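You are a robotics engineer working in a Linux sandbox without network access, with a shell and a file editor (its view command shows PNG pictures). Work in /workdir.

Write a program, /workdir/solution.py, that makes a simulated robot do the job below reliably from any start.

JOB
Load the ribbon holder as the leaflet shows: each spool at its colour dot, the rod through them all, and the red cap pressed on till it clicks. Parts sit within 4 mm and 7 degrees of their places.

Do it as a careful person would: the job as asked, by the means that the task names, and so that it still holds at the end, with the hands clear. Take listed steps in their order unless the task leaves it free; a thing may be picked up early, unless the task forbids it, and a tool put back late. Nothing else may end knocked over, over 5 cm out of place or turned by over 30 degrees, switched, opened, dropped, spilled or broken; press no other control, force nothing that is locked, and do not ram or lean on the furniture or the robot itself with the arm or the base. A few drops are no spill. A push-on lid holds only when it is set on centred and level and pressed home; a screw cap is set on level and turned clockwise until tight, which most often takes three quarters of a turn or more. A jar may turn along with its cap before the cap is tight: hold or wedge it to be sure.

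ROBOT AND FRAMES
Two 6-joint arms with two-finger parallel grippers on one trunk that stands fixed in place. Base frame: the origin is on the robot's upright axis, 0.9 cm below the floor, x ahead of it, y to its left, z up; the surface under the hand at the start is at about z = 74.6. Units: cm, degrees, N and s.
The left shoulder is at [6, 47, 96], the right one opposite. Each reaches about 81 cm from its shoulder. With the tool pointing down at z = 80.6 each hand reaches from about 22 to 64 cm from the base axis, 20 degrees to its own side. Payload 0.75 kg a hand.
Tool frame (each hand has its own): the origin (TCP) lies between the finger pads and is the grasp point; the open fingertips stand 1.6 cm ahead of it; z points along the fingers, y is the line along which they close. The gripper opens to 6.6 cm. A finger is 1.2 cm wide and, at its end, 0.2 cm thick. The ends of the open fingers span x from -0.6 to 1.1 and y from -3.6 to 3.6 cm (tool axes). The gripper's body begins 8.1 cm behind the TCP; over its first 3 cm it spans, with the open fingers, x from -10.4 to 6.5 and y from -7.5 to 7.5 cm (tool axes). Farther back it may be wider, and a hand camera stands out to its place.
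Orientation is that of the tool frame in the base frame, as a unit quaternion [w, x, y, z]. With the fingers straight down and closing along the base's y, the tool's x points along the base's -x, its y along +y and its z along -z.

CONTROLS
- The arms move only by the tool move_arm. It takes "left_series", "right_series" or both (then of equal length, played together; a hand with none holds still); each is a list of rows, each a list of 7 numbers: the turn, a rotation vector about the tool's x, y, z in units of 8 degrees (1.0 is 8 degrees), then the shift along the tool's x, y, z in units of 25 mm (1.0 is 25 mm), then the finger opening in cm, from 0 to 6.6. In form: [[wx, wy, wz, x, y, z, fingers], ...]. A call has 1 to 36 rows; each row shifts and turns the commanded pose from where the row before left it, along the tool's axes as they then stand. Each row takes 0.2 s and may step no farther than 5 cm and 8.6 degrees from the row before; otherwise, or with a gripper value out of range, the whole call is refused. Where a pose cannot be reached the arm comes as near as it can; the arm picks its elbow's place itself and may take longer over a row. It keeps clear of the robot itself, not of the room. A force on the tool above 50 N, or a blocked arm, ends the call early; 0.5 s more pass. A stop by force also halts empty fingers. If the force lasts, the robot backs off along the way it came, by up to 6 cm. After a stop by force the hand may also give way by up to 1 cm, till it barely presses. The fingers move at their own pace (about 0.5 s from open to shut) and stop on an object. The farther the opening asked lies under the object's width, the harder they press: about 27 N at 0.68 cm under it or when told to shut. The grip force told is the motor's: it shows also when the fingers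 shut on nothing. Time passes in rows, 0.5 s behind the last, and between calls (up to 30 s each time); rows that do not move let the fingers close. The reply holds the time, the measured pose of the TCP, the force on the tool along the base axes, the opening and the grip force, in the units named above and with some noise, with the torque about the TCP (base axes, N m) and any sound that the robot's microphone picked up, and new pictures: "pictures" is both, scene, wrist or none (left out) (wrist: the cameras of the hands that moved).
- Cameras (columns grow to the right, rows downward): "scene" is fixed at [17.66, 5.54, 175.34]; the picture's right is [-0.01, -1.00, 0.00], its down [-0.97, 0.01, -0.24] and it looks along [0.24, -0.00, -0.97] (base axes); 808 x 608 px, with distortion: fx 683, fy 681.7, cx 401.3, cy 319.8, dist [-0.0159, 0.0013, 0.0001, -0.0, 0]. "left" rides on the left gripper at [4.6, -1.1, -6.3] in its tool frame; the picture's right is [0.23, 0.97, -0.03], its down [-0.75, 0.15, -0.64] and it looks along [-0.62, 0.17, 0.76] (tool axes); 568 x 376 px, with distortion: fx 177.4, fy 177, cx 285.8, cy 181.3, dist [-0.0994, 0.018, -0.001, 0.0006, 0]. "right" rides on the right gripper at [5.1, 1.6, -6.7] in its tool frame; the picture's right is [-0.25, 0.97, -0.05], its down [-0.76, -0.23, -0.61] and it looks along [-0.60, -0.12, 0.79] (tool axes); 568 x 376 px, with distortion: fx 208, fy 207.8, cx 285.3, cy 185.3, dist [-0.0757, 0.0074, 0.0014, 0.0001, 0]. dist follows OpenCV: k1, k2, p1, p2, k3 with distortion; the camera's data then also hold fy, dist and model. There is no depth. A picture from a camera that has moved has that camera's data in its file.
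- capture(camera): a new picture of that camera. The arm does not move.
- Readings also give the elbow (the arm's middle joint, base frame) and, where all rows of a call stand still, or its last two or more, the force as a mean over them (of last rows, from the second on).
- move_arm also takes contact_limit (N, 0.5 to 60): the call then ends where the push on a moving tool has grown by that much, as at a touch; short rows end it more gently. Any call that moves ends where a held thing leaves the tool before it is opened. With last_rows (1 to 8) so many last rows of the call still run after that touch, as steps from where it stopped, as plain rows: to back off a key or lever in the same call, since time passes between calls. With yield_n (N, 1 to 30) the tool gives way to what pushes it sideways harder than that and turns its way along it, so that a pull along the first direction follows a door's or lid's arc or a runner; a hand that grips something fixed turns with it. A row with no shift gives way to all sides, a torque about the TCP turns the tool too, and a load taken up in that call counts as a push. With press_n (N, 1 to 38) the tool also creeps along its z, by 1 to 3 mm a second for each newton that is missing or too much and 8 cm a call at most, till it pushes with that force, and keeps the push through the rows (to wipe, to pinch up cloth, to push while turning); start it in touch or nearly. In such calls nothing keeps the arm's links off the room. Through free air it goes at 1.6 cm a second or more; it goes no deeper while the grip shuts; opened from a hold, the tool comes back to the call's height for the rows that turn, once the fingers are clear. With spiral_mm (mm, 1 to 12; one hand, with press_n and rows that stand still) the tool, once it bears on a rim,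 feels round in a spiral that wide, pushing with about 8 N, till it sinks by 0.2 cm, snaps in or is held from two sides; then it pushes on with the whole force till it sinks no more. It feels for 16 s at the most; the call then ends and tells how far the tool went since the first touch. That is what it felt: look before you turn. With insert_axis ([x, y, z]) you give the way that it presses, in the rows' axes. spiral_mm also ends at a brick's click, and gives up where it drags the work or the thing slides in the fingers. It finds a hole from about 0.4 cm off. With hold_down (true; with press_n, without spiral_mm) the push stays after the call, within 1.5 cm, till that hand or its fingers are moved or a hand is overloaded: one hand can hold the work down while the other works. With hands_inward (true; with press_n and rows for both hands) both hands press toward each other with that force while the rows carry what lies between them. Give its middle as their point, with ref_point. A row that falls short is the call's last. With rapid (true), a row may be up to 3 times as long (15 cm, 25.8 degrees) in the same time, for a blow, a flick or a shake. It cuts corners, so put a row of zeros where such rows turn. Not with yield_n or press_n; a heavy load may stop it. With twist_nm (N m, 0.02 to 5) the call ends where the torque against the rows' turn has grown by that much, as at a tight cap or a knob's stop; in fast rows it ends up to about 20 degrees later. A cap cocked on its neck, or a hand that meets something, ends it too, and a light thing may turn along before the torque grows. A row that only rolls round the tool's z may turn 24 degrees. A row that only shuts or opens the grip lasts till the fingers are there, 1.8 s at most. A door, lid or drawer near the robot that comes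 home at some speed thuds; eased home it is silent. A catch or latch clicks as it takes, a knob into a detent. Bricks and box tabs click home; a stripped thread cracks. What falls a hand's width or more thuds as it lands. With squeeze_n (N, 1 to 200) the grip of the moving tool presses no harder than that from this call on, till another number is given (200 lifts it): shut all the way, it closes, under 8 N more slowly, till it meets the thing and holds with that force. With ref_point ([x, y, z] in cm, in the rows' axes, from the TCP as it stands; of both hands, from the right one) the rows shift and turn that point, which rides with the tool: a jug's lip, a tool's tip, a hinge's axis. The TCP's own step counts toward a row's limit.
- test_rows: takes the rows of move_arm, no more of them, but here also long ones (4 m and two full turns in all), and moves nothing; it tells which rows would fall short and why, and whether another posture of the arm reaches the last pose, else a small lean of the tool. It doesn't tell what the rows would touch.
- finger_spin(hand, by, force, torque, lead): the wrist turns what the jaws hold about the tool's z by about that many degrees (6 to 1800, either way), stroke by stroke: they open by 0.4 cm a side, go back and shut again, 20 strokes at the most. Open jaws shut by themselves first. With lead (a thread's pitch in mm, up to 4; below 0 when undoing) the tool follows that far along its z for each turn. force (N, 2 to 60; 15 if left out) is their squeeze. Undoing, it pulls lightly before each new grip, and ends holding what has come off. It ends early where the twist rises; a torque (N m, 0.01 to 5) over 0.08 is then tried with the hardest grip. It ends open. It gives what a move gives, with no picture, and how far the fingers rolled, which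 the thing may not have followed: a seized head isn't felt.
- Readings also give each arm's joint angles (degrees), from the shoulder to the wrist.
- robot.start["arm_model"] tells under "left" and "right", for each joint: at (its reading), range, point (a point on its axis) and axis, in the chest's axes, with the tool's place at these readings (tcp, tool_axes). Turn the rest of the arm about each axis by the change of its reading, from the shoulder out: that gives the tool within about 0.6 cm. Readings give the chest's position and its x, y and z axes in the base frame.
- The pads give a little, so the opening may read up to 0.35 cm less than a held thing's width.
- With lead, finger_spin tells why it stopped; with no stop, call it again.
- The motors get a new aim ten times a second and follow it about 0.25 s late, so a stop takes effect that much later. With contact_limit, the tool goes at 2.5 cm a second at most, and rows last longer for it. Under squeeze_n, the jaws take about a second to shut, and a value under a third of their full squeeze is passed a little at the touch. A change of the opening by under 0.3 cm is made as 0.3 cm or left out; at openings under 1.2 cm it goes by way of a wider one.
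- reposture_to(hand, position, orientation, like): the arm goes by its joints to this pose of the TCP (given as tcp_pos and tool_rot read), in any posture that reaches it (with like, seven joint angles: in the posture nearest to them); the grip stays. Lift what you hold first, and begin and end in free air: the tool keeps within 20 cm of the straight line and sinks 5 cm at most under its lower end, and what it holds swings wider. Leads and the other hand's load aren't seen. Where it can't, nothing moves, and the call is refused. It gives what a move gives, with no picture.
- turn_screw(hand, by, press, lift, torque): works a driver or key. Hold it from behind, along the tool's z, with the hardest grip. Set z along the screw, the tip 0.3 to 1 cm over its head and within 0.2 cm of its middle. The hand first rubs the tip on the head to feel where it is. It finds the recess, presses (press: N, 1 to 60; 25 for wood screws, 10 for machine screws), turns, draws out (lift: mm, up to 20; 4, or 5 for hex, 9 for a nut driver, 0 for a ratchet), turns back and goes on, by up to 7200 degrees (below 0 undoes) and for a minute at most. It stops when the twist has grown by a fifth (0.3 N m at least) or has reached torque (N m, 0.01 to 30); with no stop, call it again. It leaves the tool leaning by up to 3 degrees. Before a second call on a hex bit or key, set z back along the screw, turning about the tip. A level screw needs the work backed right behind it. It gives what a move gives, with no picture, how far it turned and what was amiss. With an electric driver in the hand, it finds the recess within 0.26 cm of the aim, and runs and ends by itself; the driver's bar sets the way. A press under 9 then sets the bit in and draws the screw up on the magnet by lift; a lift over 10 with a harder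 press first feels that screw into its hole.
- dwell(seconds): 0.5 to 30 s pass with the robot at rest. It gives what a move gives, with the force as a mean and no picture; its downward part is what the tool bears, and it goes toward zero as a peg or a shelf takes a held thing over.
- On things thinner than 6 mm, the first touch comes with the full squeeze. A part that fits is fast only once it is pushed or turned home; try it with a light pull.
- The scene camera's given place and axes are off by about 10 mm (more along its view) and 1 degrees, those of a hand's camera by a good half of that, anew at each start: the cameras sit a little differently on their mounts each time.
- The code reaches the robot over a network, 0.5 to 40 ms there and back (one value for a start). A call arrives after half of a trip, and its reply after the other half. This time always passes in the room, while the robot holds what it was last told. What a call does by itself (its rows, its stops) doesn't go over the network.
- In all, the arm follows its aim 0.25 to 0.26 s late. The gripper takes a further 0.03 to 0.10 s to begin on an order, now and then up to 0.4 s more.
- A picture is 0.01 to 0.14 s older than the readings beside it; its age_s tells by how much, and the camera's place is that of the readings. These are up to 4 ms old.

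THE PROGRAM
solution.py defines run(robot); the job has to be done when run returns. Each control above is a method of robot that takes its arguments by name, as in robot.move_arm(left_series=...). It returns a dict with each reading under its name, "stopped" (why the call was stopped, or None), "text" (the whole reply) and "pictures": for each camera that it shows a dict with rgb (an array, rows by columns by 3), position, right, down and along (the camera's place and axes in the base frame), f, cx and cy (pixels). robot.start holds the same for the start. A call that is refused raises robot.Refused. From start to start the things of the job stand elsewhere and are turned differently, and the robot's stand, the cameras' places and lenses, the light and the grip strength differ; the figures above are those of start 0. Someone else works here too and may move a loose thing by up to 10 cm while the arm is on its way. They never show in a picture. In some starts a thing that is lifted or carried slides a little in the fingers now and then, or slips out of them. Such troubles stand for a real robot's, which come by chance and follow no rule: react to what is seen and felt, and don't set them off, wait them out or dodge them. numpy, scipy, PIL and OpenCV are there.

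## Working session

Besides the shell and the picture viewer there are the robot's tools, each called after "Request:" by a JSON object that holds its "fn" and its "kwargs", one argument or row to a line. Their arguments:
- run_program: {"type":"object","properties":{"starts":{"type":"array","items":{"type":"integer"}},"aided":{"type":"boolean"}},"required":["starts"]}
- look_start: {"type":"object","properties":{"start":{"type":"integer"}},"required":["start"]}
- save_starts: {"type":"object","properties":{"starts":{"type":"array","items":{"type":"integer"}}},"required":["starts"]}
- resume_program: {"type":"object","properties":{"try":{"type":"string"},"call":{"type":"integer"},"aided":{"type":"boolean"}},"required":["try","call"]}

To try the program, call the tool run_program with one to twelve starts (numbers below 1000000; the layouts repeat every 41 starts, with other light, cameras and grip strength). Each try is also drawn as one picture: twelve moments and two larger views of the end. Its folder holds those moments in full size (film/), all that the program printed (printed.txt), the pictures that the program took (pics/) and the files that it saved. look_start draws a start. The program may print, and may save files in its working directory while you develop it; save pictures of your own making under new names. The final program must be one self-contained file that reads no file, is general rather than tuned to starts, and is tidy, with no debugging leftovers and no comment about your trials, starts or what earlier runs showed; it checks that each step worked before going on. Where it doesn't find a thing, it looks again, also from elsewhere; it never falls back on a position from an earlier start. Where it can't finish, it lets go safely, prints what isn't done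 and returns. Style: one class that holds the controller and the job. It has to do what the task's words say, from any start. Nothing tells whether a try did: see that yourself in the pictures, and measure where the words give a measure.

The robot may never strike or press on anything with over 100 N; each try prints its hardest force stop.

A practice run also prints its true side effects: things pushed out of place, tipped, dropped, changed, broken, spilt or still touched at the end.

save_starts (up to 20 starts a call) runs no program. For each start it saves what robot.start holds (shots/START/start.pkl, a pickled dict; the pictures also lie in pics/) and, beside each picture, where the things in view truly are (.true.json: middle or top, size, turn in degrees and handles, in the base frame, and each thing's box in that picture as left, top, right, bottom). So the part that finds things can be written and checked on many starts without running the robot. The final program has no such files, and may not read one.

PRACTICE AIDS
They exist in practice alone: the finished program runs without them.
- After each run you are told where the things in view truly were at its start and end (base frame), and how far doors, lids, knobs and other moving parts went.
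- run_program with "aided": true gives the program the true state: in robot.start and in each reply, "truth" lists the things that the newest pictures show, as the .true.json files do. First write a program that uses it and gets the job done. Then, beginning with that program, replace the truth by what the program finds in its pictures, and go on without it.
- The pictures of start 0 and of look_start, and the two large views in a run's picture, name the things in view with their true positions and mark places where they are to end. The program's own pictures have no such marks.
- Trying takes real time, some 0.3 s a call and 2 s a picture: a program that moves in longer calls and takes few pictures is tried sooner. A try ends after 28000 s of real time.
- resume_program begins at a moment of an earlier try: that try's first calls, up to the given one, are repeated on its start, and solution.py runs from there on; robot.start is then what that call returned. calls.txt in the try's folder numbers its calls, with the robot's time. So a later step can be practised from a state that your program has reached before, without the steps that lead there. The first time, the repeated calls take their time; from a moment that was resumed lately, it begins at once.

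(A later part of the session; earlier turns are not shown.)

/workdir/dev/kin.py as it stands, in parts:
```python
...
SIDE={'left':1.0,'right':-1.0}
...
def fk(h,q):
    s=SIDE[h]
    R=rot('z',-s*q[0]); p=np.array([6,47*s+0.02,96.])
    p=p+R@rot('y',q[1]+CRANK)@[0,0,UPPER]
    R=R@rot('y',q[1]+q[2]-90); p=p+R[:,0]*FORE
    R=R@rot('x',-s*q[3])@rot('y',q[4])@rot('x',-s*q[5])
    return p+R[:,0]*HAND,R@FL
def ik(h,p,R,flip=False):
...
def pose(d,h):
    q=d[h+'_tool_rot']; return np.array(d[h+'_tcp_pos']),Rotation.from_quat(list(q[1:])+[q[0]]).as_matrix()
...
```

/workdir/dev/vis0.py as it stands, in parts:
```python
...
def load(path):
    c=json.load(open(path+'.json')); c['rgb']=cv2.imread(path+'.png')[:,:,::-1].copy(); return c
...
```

Request:
{"fn": "run_program", "kwargs": {
  "starts": [22,13],
  "aided": true
}}

```text
start 22: the program crashed; ended at 49 s after 25 calls; force stops 0; side effects: none; picture: runs/005_start22/film.png
truly, at the start (base frame, cm): ribbon holder middle [46.4, -6.0, 75.4], turned -87.0 degrees; red ribbon spool middle [40.8, -32.6, 73.4], turned -168.0 degrees; blue ribbon spool middle [51.6, 27.1, 73.4], turned 57.0 degrees; green ribbon spool middle [59.7, -24.9, 73.4], turned -58.0 degrees; black ribbon spool middle [35.7, -16.0, 73.4], turned -171.0 degrees; yellow ribbon spool middle [54.8, 12.9, 73.4], turned 137.0 degrees; ribbon rod middle [36.9, 16.8, 74.5], turned -1.0 degrees; rod end cap middle [36.0, -8.4, 74.0], turned -1.0 degrees; blue project board middle [47.0, -0.3, 73.1], turned -91.0 degrees
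truly, at the end (base frame, cm): ribbon holder middle [47.0, -6.0, 75.4], turned -87.0 degrees; red ribbon spool middle [41.6, -32.6, 73.4], turned -167.0 degrees; blue ribbon spool middle [52.0, 27.1, 73.4], turned 57.0 degrees; green ribbon spool middle [60.5, -24.8, 73.4], turned -57.0 degrees; black ribbon spool middle [36.5, -16.1, 73.4], turned -170.0 degrees; yellow ribbon spool middle [55.3, 12.9, 73.4], turned 137.0 degrees; ribbon rod middle [37.4, 16.7, 74.5], turned 0.0 degrees; rod end cap middle [36.8, -8.4, 74.0], turned -3.0 degrees; blue project board middle [47.7, -0.3, 73.1], turned -90.0 degrees; leaflet middle [76.5, 1.7, 85.0], turned -94.0 degrees
unreach cap [36.  -9.4 79. ]
unreach  [36.  -8.4 84. ]
unreach cap [37.  -8.4 78.5]
Traceback (most recent call last):
  File "solution.py", line 25, in run
    x.last=robot.move_arm(**{h+'_series':rows});x.cmd[h]=P[-1];x.log.append(('run'+name,h,qq,x.last))
           ~~~~~~~~~~~~~~^^^^^^^^^^^^^^^^^^^^^^
Refused: row 1 steps farther than a row can; nothing moved

start 13: the program ran to its end; ended at 216 s after 154 calls; force stops 0; side effects: none; picture: runs/005_start13/film.png
truly, at the start (base frame, cm): ribbon holder middle [46.8, -1.4, 83.4], turned -84.0 degrees; red ribbon spool middle [41.8, -26.3, 81.5], turned 17.0 degrees; black ribbon spool middle [52.1, 26.4, 81.5], turned 141.0 degrees; green ribbon spool middle [55.7, 7.4, 81.5], turned 151.0 degrees; yellow ribbon spool middle [51.4, -30.9, 81.5], turned 74.0 degrees; blue ribbon spool middle [58.1, -8.5, 81.5], turned 30.0 degrees; ribbon rod middle [34.6, 16.7, 82.5], turned -179.0 degrees; rod end cap middle [34.7, -7.9, 82.1], turned 1.0 degrees; blue project board middle [45.0, 0.4, 81.2], turned -89.0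 degrees; leaflet middle [72.1, 2.6, 93.2], turned -87.0 degrees
truly, at the end (base frame, cm): ribbon holder middle [46.8, -1.4, 83.4], turned -84.0 degrees; red ribbon spool middle [41.8, -26.3, 81.5], turned 17.0 degrees; black ribbon spool middle [52.1, 26.4, 81.5], turned 141.0 degrees; green ribbon spool middle [55.7, 7.4, 81.5], turned 151.0 degrees; yellow ribbon spool middle [51.4, -30.9, 81.5], turned 74.0 degrees; blue ribbon spool middle [58.1, -8.5, 81.5], turned 30.0 degrees; ribbon rod middle [34.6, 16.7, 82.5], turned -179.0 degrees; rod end cap middle [34.7, -7.9, 82.1], turned 1.0 degrees; blue project board middle [45.0, 0.4, 81.2], turned -89.0 degrees
unreach cap [34.7 -8.9 87.1]
unreach  [34.7 -7.9 92.1]
unreach rod [36.6  9.7 86.5]
unreach rod [36.6 23.7 86.5]
unreach rod [37.6 16.7 89.5]
unreach rod [34.6 22.7 86.5]
unreach spool red ribbon spool [ 41.8 -26.3  85.5]
```

```bash
cd /workdir; cat > tmp/t.py <<'E'
import sys;sys.path.insert(0,'dev')
from kin import *
import pickle,cv2
np.set_printoptions(precision=2,suppress=True,linewidth=200)
for st in (22,13):
  L=pickle.load(open(f'runs/005_start{st}/log.pkl','rb'))
  for hh in SIDE:
    for n in 'abc':
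        E=np.array([q-ik(h,*pose(d,h)) for t,h,q,d in L if t=='run'+n and h==hh]);P=np.array([fk(h,q)[0]-pose(d,h)[0] for t,h,q,d in L if t=='run'+n and h==hh])
        print(st,hh,n,E.mean(0),E.std(0),P.std(0))
  if st==22:
    ims=[cv2.resize(d['pictures'][h]['rgb'][:230,130:470,::-1],None,fx=1.25,fy=1.25,interpolation=cv2.INTER_CUBIC) for t,h,q,d in L if h=='right' and t.split()[0] in('cap','rod','spool')]
    ims=(ims+[ims[0]*0]*4)[:16];cv2.imwrite('tmp/v.png',np.vstack([np.hstack(ims[i:i+4]) for i in range(0,16,4)]))
E
python3 tmp/t.py
```

```text
Traceback (most recent call last):
  File "/workdir/tmp/t.py", line 6, in <module>
    L=pickle.load(open(f'runs/005_start{st}/log.pkl','rb'))
                  ~~~~^^^^^^^^^^^^^^^^^^^^^^^^^^^^^^^^^^^^
FileNotFoundError: [Errno 2] No such file or directory: 'runs/005_start22/log.pkl'
```

View /workdir/tmp/v.png

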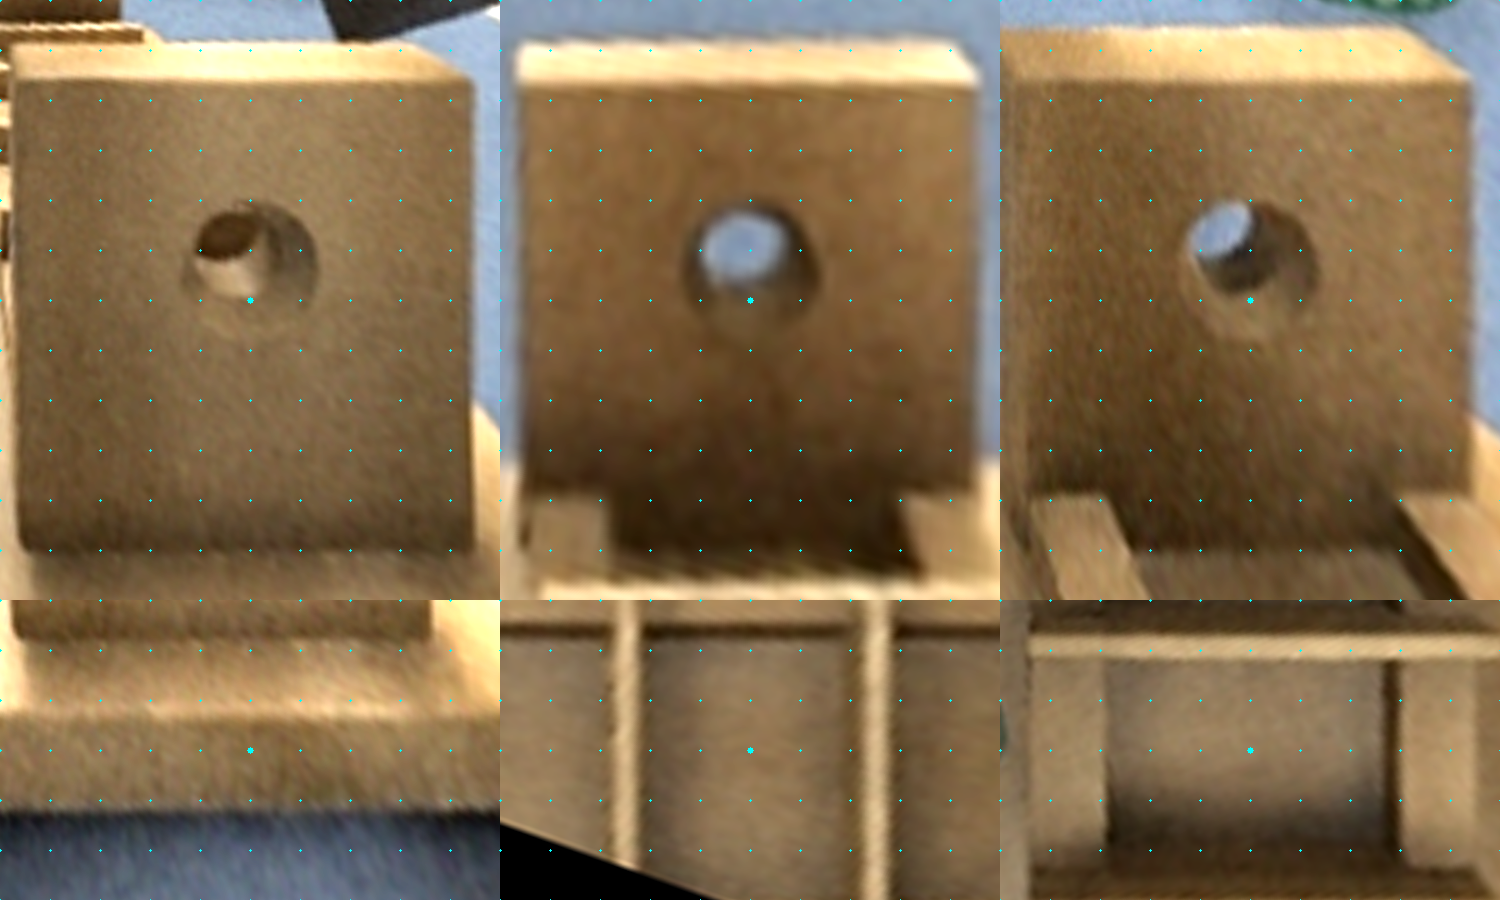

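```bash
cd /workdir; sed -i 's/(22,13)/(13,)/; s/st==22/st==13/' tmp/t.py; python3 tmp/t.py
```

```text
13 left a [ 0.24  0.18  0.6  -0.19 -0.18  0.38] [0.08 0.12 0.24 0.23 0.17 0.23] [0.08 0.05 0.07]
13 left b [ 0.23  0.13  0.65 -0.14 -0.23  0.17] [0.07 0.11 0.18 0.18 0.15 0.17] [0.04 0.04 0.04]
13 left c [-0.02  0.15  0.63 -0.18 -0.05  0.23] [0.05 0.09 0.19 0.27 0.17 0.27] [0.03 0.04 0.06]
13 right a [ 0.21  0.35  0.67  0.44 -0.09  0.25] [0.12 0.13 0.18 0.17 0.17 0.25] [0.08 0.09 0.03]
13 right b [ 0.27  0.21  0.75  0.25 -0.26  0.23] [0.04 0.1  0.19 0.25 0.2  0.22] [0.04 0.02 0.02]
13 right c [-0.02  0.27  0.81  0.47 -0.04  0.06] [0.06 0.12 0.15 0.18 0.09 0.2 ] [0.07 0.04 0.07]Traceback (most recent call last):
  File "/workdir/tmp/t.py", line 12, in <module>
    ims=[cv2.resize(d['pictures'][h]['rgb'][:230,130:470,::-1],None,fx=1.25,fy=1.25,interpolation=cv2.INTER_CUBIC) for t,h,q,d in L if h=='right' and t.split()[0] in('cap','rod','spool')]
                                                                                                                                                      ~~~~~~~~~^^^
IndexError: list index out of range
```

View /workdir/tmp/v.png

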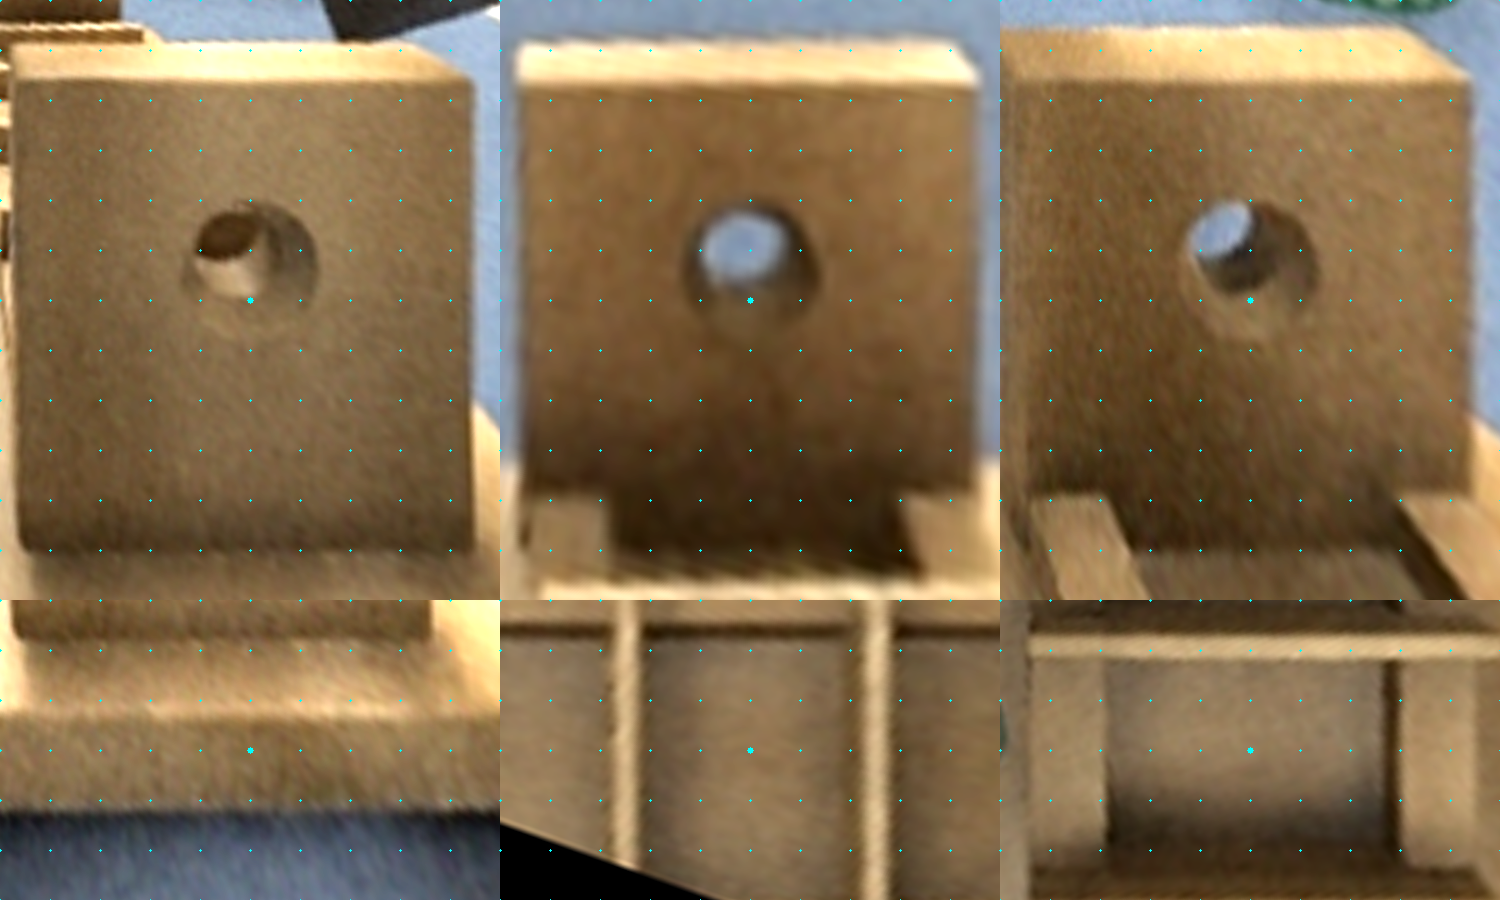

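```bash
cd /workdir; rm tmp/v.png; sed -i "s/t.split()\[0\]/t[:5].strip()/" tmp/t.py; python3 tmp/t.py >/dev/null
```

```text
(no output)
```

View /workdir/tmp/v.png

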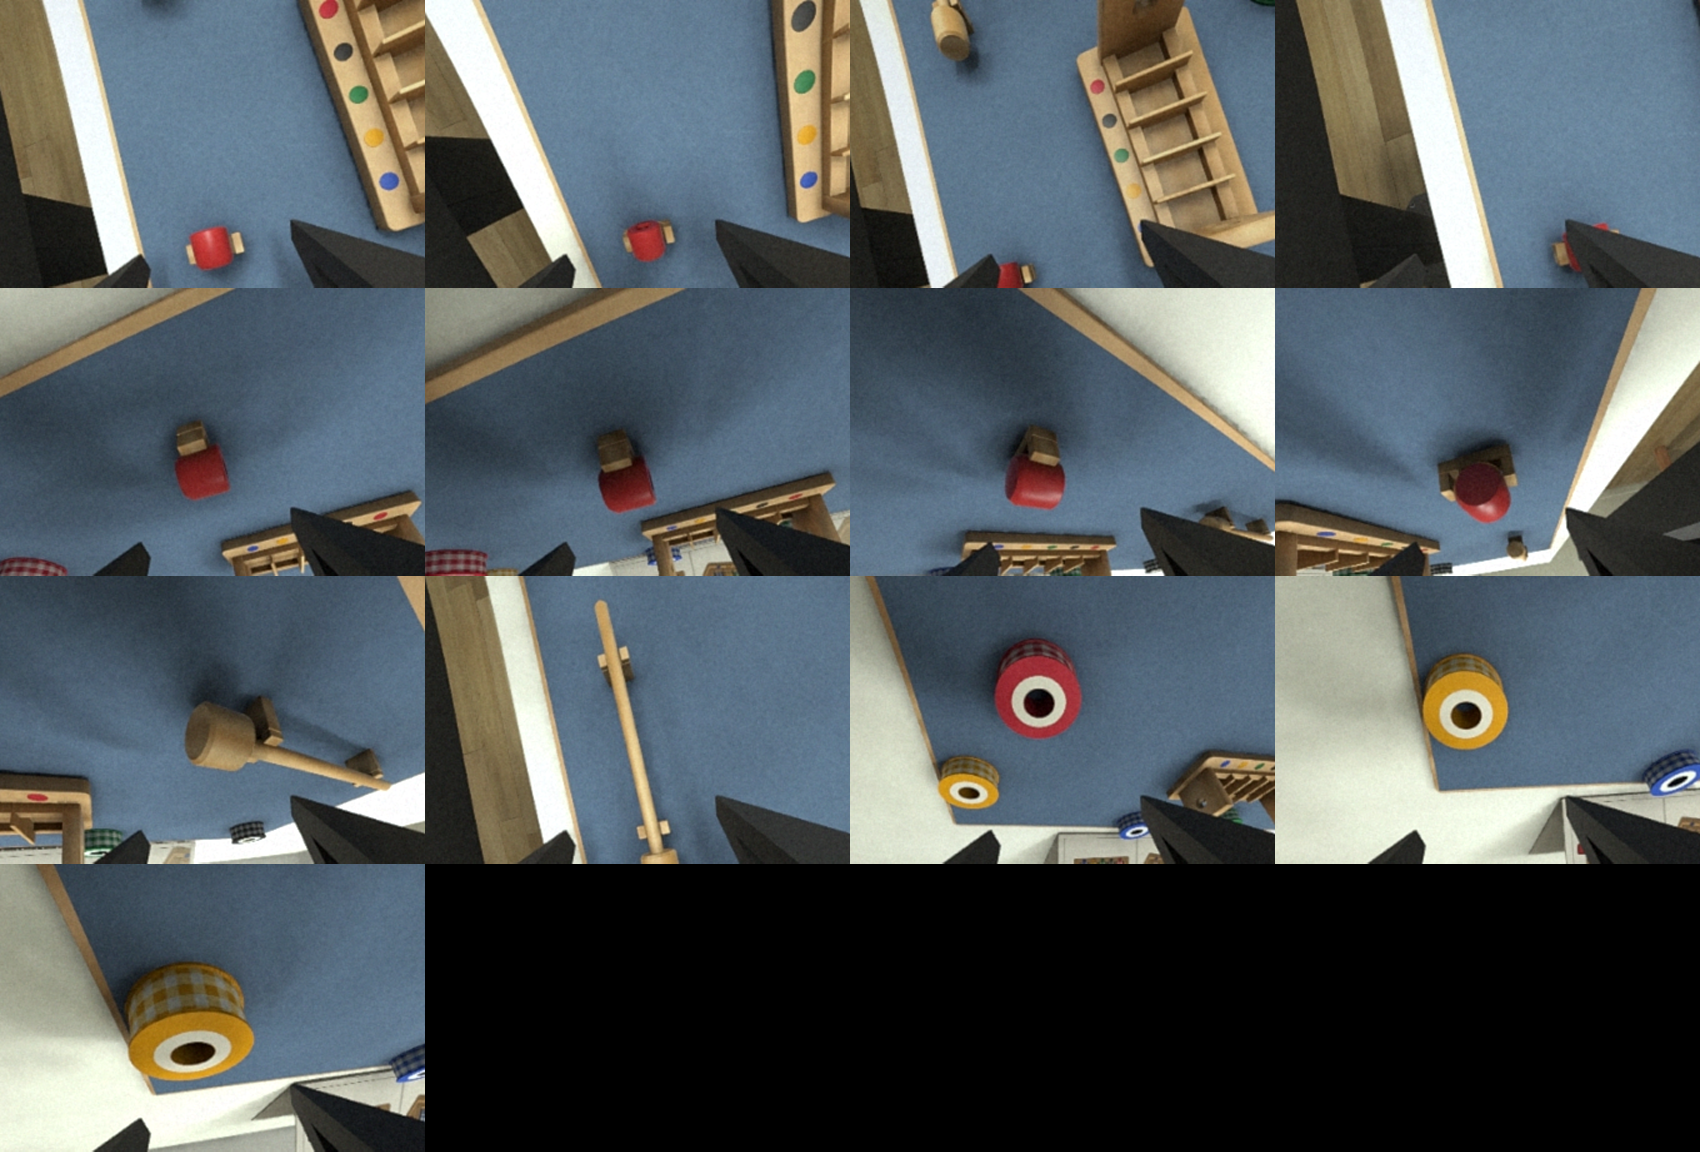

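```bash
cd /workdir && ls -la . dev tmp runs | head -100 && cat dev/kin.py dev/ex.py dev/vis0.py
```

```text
.:
total 40
drwxr-xr-x  8 agent agent 4096 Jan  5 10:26 .
drwxr-xr-x 22 root  root  4096 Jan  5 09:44 ..
drwxr-xr-x  3 agent agent 4096 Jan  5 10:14 dev
drwxr-xr-x  2 agent agent 4096 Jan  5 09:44 pics
drwxr-xr-x  8 agent agent 4096 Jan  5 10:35 runs
drwxr-xr-x 42 agent agent 4096 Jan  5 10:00 shots
-rw-r--r--  1 agent agent 2436 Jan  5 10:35 solution.py
drwxr-xr-x  3 agent agent 4096 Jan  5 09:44 start0
drwxr-xr-x  2 agent agent 4096 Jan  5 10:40 tmp

dev:
total 24
drwxr-xr-x 3 agent agent 4096 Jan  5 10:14 .
drwxr-xr-x 8 agent agent 4096 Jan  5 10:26 ..
drwxr-xr-x 2 agent agent 4096 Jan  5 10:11 __pycache__
-rw-r--r-- 1 agent agent 1720 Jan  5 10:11 ex.py
-rw-r--r-- 1 agent agent 1626 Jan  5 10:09 kin.py
-rw-r--r-- 1 agent agent  681 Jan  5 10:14 vis0.py

runs:
total 32
drwxr-xr-x 8 agent agent 4096 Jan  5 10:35 .
drwxr-xr-x 8 agent agent 4096 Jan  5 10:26 ..
drwxr-xr-x 4 agent agent 4096 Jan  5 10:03 003_start22
drwxr-xr-x 4 agent agent 4096 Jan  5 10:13 004_start13
drwxr-xr-x 4 agent agent 4096 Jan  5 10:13 004_start22
drwxr-xr-x 4 agent agent 4096 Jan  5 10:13 004_start27
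drwxr-xr-x 4 agent agent 4096 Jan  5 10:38 005_start13
drwxr-xr-x 4 agent agent 4096 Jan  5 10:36 005_start22

tmp:
total 97072
drwxr-xr-x 2 agent agent     4096 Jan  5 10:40 .
drwxr-xr-x 8 agent agent     4096 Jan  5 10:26 ..
-rw-r--r-- 1 agent agent 79320230 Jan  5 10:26 D.pkl
-rw-r--r-- 1 agent agent     2236 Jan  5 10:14 ba.py
-rw-r--r-- 1 agent agent     6006 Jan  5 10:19 cal.py
-rw-r--r-- 1 agent agent     1224 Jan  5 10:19 cal2.py
-rw-r--r-- 1 agent agent     1478 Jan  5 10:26 cal3.py
-rw-r--r-- 1 agent agent     1421 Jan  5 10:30 err.py
-rw-r--r-- 1 agent agent  1799951 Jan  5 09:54 hold.png
-rw-r--r-- 1 agent agent  1166139 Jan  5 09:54 leaf.png
-rw-r--r-- 1 agent agent  2687676 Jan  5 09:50 m0.png
-rw-r--r-- 1 agent agent  2568386 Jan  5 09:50 m1.png
-rw-r--r-- 1 agent agent  2598855 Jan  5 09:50 m2.png
-rw-r--r-- 1 agent agent  3001741 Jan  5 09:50 m3.png
-rw-r--r-- 1 agent agent  2668054 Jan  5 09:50 m4.png
-rw-r--r-- 1 agent agent      806 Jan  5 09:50 mont.py
-rw-r--r-- 1 agent agent      492 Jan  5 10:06 mp.py
-rw-r--r-- 1 agent agent      775 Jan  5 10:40 t.py
-rw-r--r-- 1 agent agent     1211 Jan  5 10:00 tab.py
-rw-r--r-- 1 agent agent  2315005 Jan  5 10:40 v.png
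-rw-r--r-- 1 agent agent  1196119 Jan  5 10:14 v2.png
-rw-r--r-- 1 agent agent      642 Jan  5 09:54 z.py
import numpy as np
from scipy.spatial.transform import Rotation
SIDE={'left':1.0,'right':-1.0}
UPPER,FORE,HAND,CRANK=30.585,30.0,19.98,11.23
def rot(axis,deg):
    c,s=np.cos(np.radians(deg)),np.sin(np.radians(deg))
    if axis=='x': return np.array([[1,0,0],[0,c,-s],[0,s,c]])
    if axis=='y': return np.array([[c,0,s],[0,1,0],[-s,0,c]])
    return np.array([[c,-s,0],[s,c,0],[0,0,1]])
FL=np.array([[0,0,1.],[0,1,0],[-1,0,0]])
def fk(h,q):
    s=SIDE[h]
    R=rot('z',-s*q[0]); p=np.array([6,47*s+0.02,96.])
    p=p+R@rot('y',q[1]+CRANK)@[0,0,UPPER]
    R=R@rot('y',q[1]+q[2]-90); p=p+R[:,0]*FORE
    R=R@rot('x',-s*q[3])@rot('y',q[4])@rot('x',-s*q[5])
    return p+R[:,0]*HAND,R@FL
def ik(h,p,R,flip=False):
    s=SIDE[h]
    w=p-HAND*R[:,2]-np.array([6,47*s+0.02,96.])
    d=np.linalg.norm(w)
    if d>UPPER+FORE: return None
    az=np.degrees(np.arctan2(w[1],w[0]))
    inner=np.degrees(np.arccos((UPPER**2+FORE**2-d*d)/(2*UPPER*FORE)))
    up=np.degrees(np.arccos(w[2]/d)-np.arccos((UPPER**2+d*d-FORE**2)/(2*UPPER*d)))
    q1=up-CRANK; q2=180-inner+CRANK
    M=(rot('z',az)@rot('y',q1+q2-90)).T@R@FL.T
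    f=-1 if flip else 1
    b=f*np.degrees(np.arccos(np.clip(M[0,0],-1,1)))
    a=np.degrees(np.arctan2(f*M[1,0],-f*M[2,0])); c=np.degrees(np.arctan2(f*M[0,1],f*M[0,2]))
    return np.array([-s*az,q1,q2,-s*a,b,-s*c])
def pose(d,h):
    q=d[h+'_tool_rot']; return np.array(d[h+'_tcp_pos']),Rotation.from_quat(list(q[1:])+[q[0]]).as_matrix()
def joints(d,h): return np.array(d[h+'_joint angles'])[[0,1,3,4,5,6]]
DOWN=np.diag([-1.,1,-1])
def tool(head,lean,roll=0): return rot('z',head)@rot('x',roll)@rot('y',-lean)@DOWN
import numpy as np,pickle
from kin import *
np.set_printoptions(precision=2,suppress=True,linewidth=200)
LO=np.array([-170,-100,8,-170,-102,-172.]);HI=np.array([170,68,170,170,123,172.])
class X:
    def __init__(s,r):
        s.r=r; s.last=r.start; s.log=[('start',None,None,r.start)]
        s.cmd={h:pose(s.last,h) for h in SIDE}; s.g={'left':6.6,'right':6.6}
    def ok(s,h,p,R):
        q=ik(h,np.array(p,float),R); return q is not None and (q>LO).all() and (q<HI).all()
    def go(s,h,p,R,g=None,pic=None,tag='',still=0,**kw):
        p=np.array(p,float)
        if not s.ok(h,p,R): print('unreach',tag,p); return
        if g is not None: s.g[h]=g
        p0,R0=s.cmd[h]; q0=ik(h,p0,R0);q1=ik(h,p,R)
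        n=int(max(1,np.ceil(np.linalg.norm(p-p0)/3)))
        while True:
            P=[(p0,R0)]+[fk(h,q0+(q1-q0)*k/n) for k in range(1,n)]+[(p,R)]
            rows=[list(np.degrees(Rotation.from_matrix(a[1].T@b[1]).as_rotvec())/8)+list(a[1].T@(b[0]-a[0])/2.5)+[s.g[h]] for a,b in zip(P,P[1:])]
            A=np.array(rows)
            if np.linalg.norm(A[:,:3],axis=1).max()<1 and np.linalg.norm(A[:,3:6],axis=1).max()<1.6: break
            n+=1
        rows+=[[0]*6+[s.g[h]]]*still
        for i in range(0,len(rows),36):
            k=dict(kw); k[h+'_series']=[[float(x) for x in r] for r in rows[i:i+36]]
            if pic and i+36>=len(rows): k['pictures']=pic
            s.last=s.r.move_arm(**k)
        s.cmd[h]=(p,R); s.log.append((tag,h,q1,s.last))
        extra=[k for k in s.last if k not in s.r.start and 'mean' not in k and 'allow' not in k]
        if extra or s.last['stopped']: print(tag,s.last['stopped'],{k:s.last[k] for k in extra})
    def save(s): pickle.dump(s.log,open('log.pkl','wb'))
import numpy as np,cv2,json
from scipy.spatial.transform import Rotation
def load(path):
    c=json.load(open(path+'.json')); c['rgb']=cv2.imread(path+'.png')[:,:,::-1].copy(); return c
def camR(c): return np.array([c['right'],c['down'],c['along']]).T
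def proj(c,X):
    X=np.asarray(X,float);z=np.maximum(X[...,2],1e-3);x=X[...,0]/z;y=X[...,1]/z;k1,k2,p1,p2,k3=c['dist'];r=np.minimum(x*x+y*y,9)
    g=1+k1*r+k2*r*r
    return np.stack([c['f']*(x*g+2*p1*x*y+p2*(r+2*x*x))+c['cx'],c['fy']*(y*g+p1*(r+2*y*y)+2*p2*x*y)+c['cy']],-1)
def zoom(c,box,k,grid=10):
    x0,y0,x1,y1=box
    im=cv2.resize(c['rgb'][y0:y1,x0:x1,::-1],None,fx=k,fy=k,interpolation=cv2.INTER_CUBIC)
    return im
```

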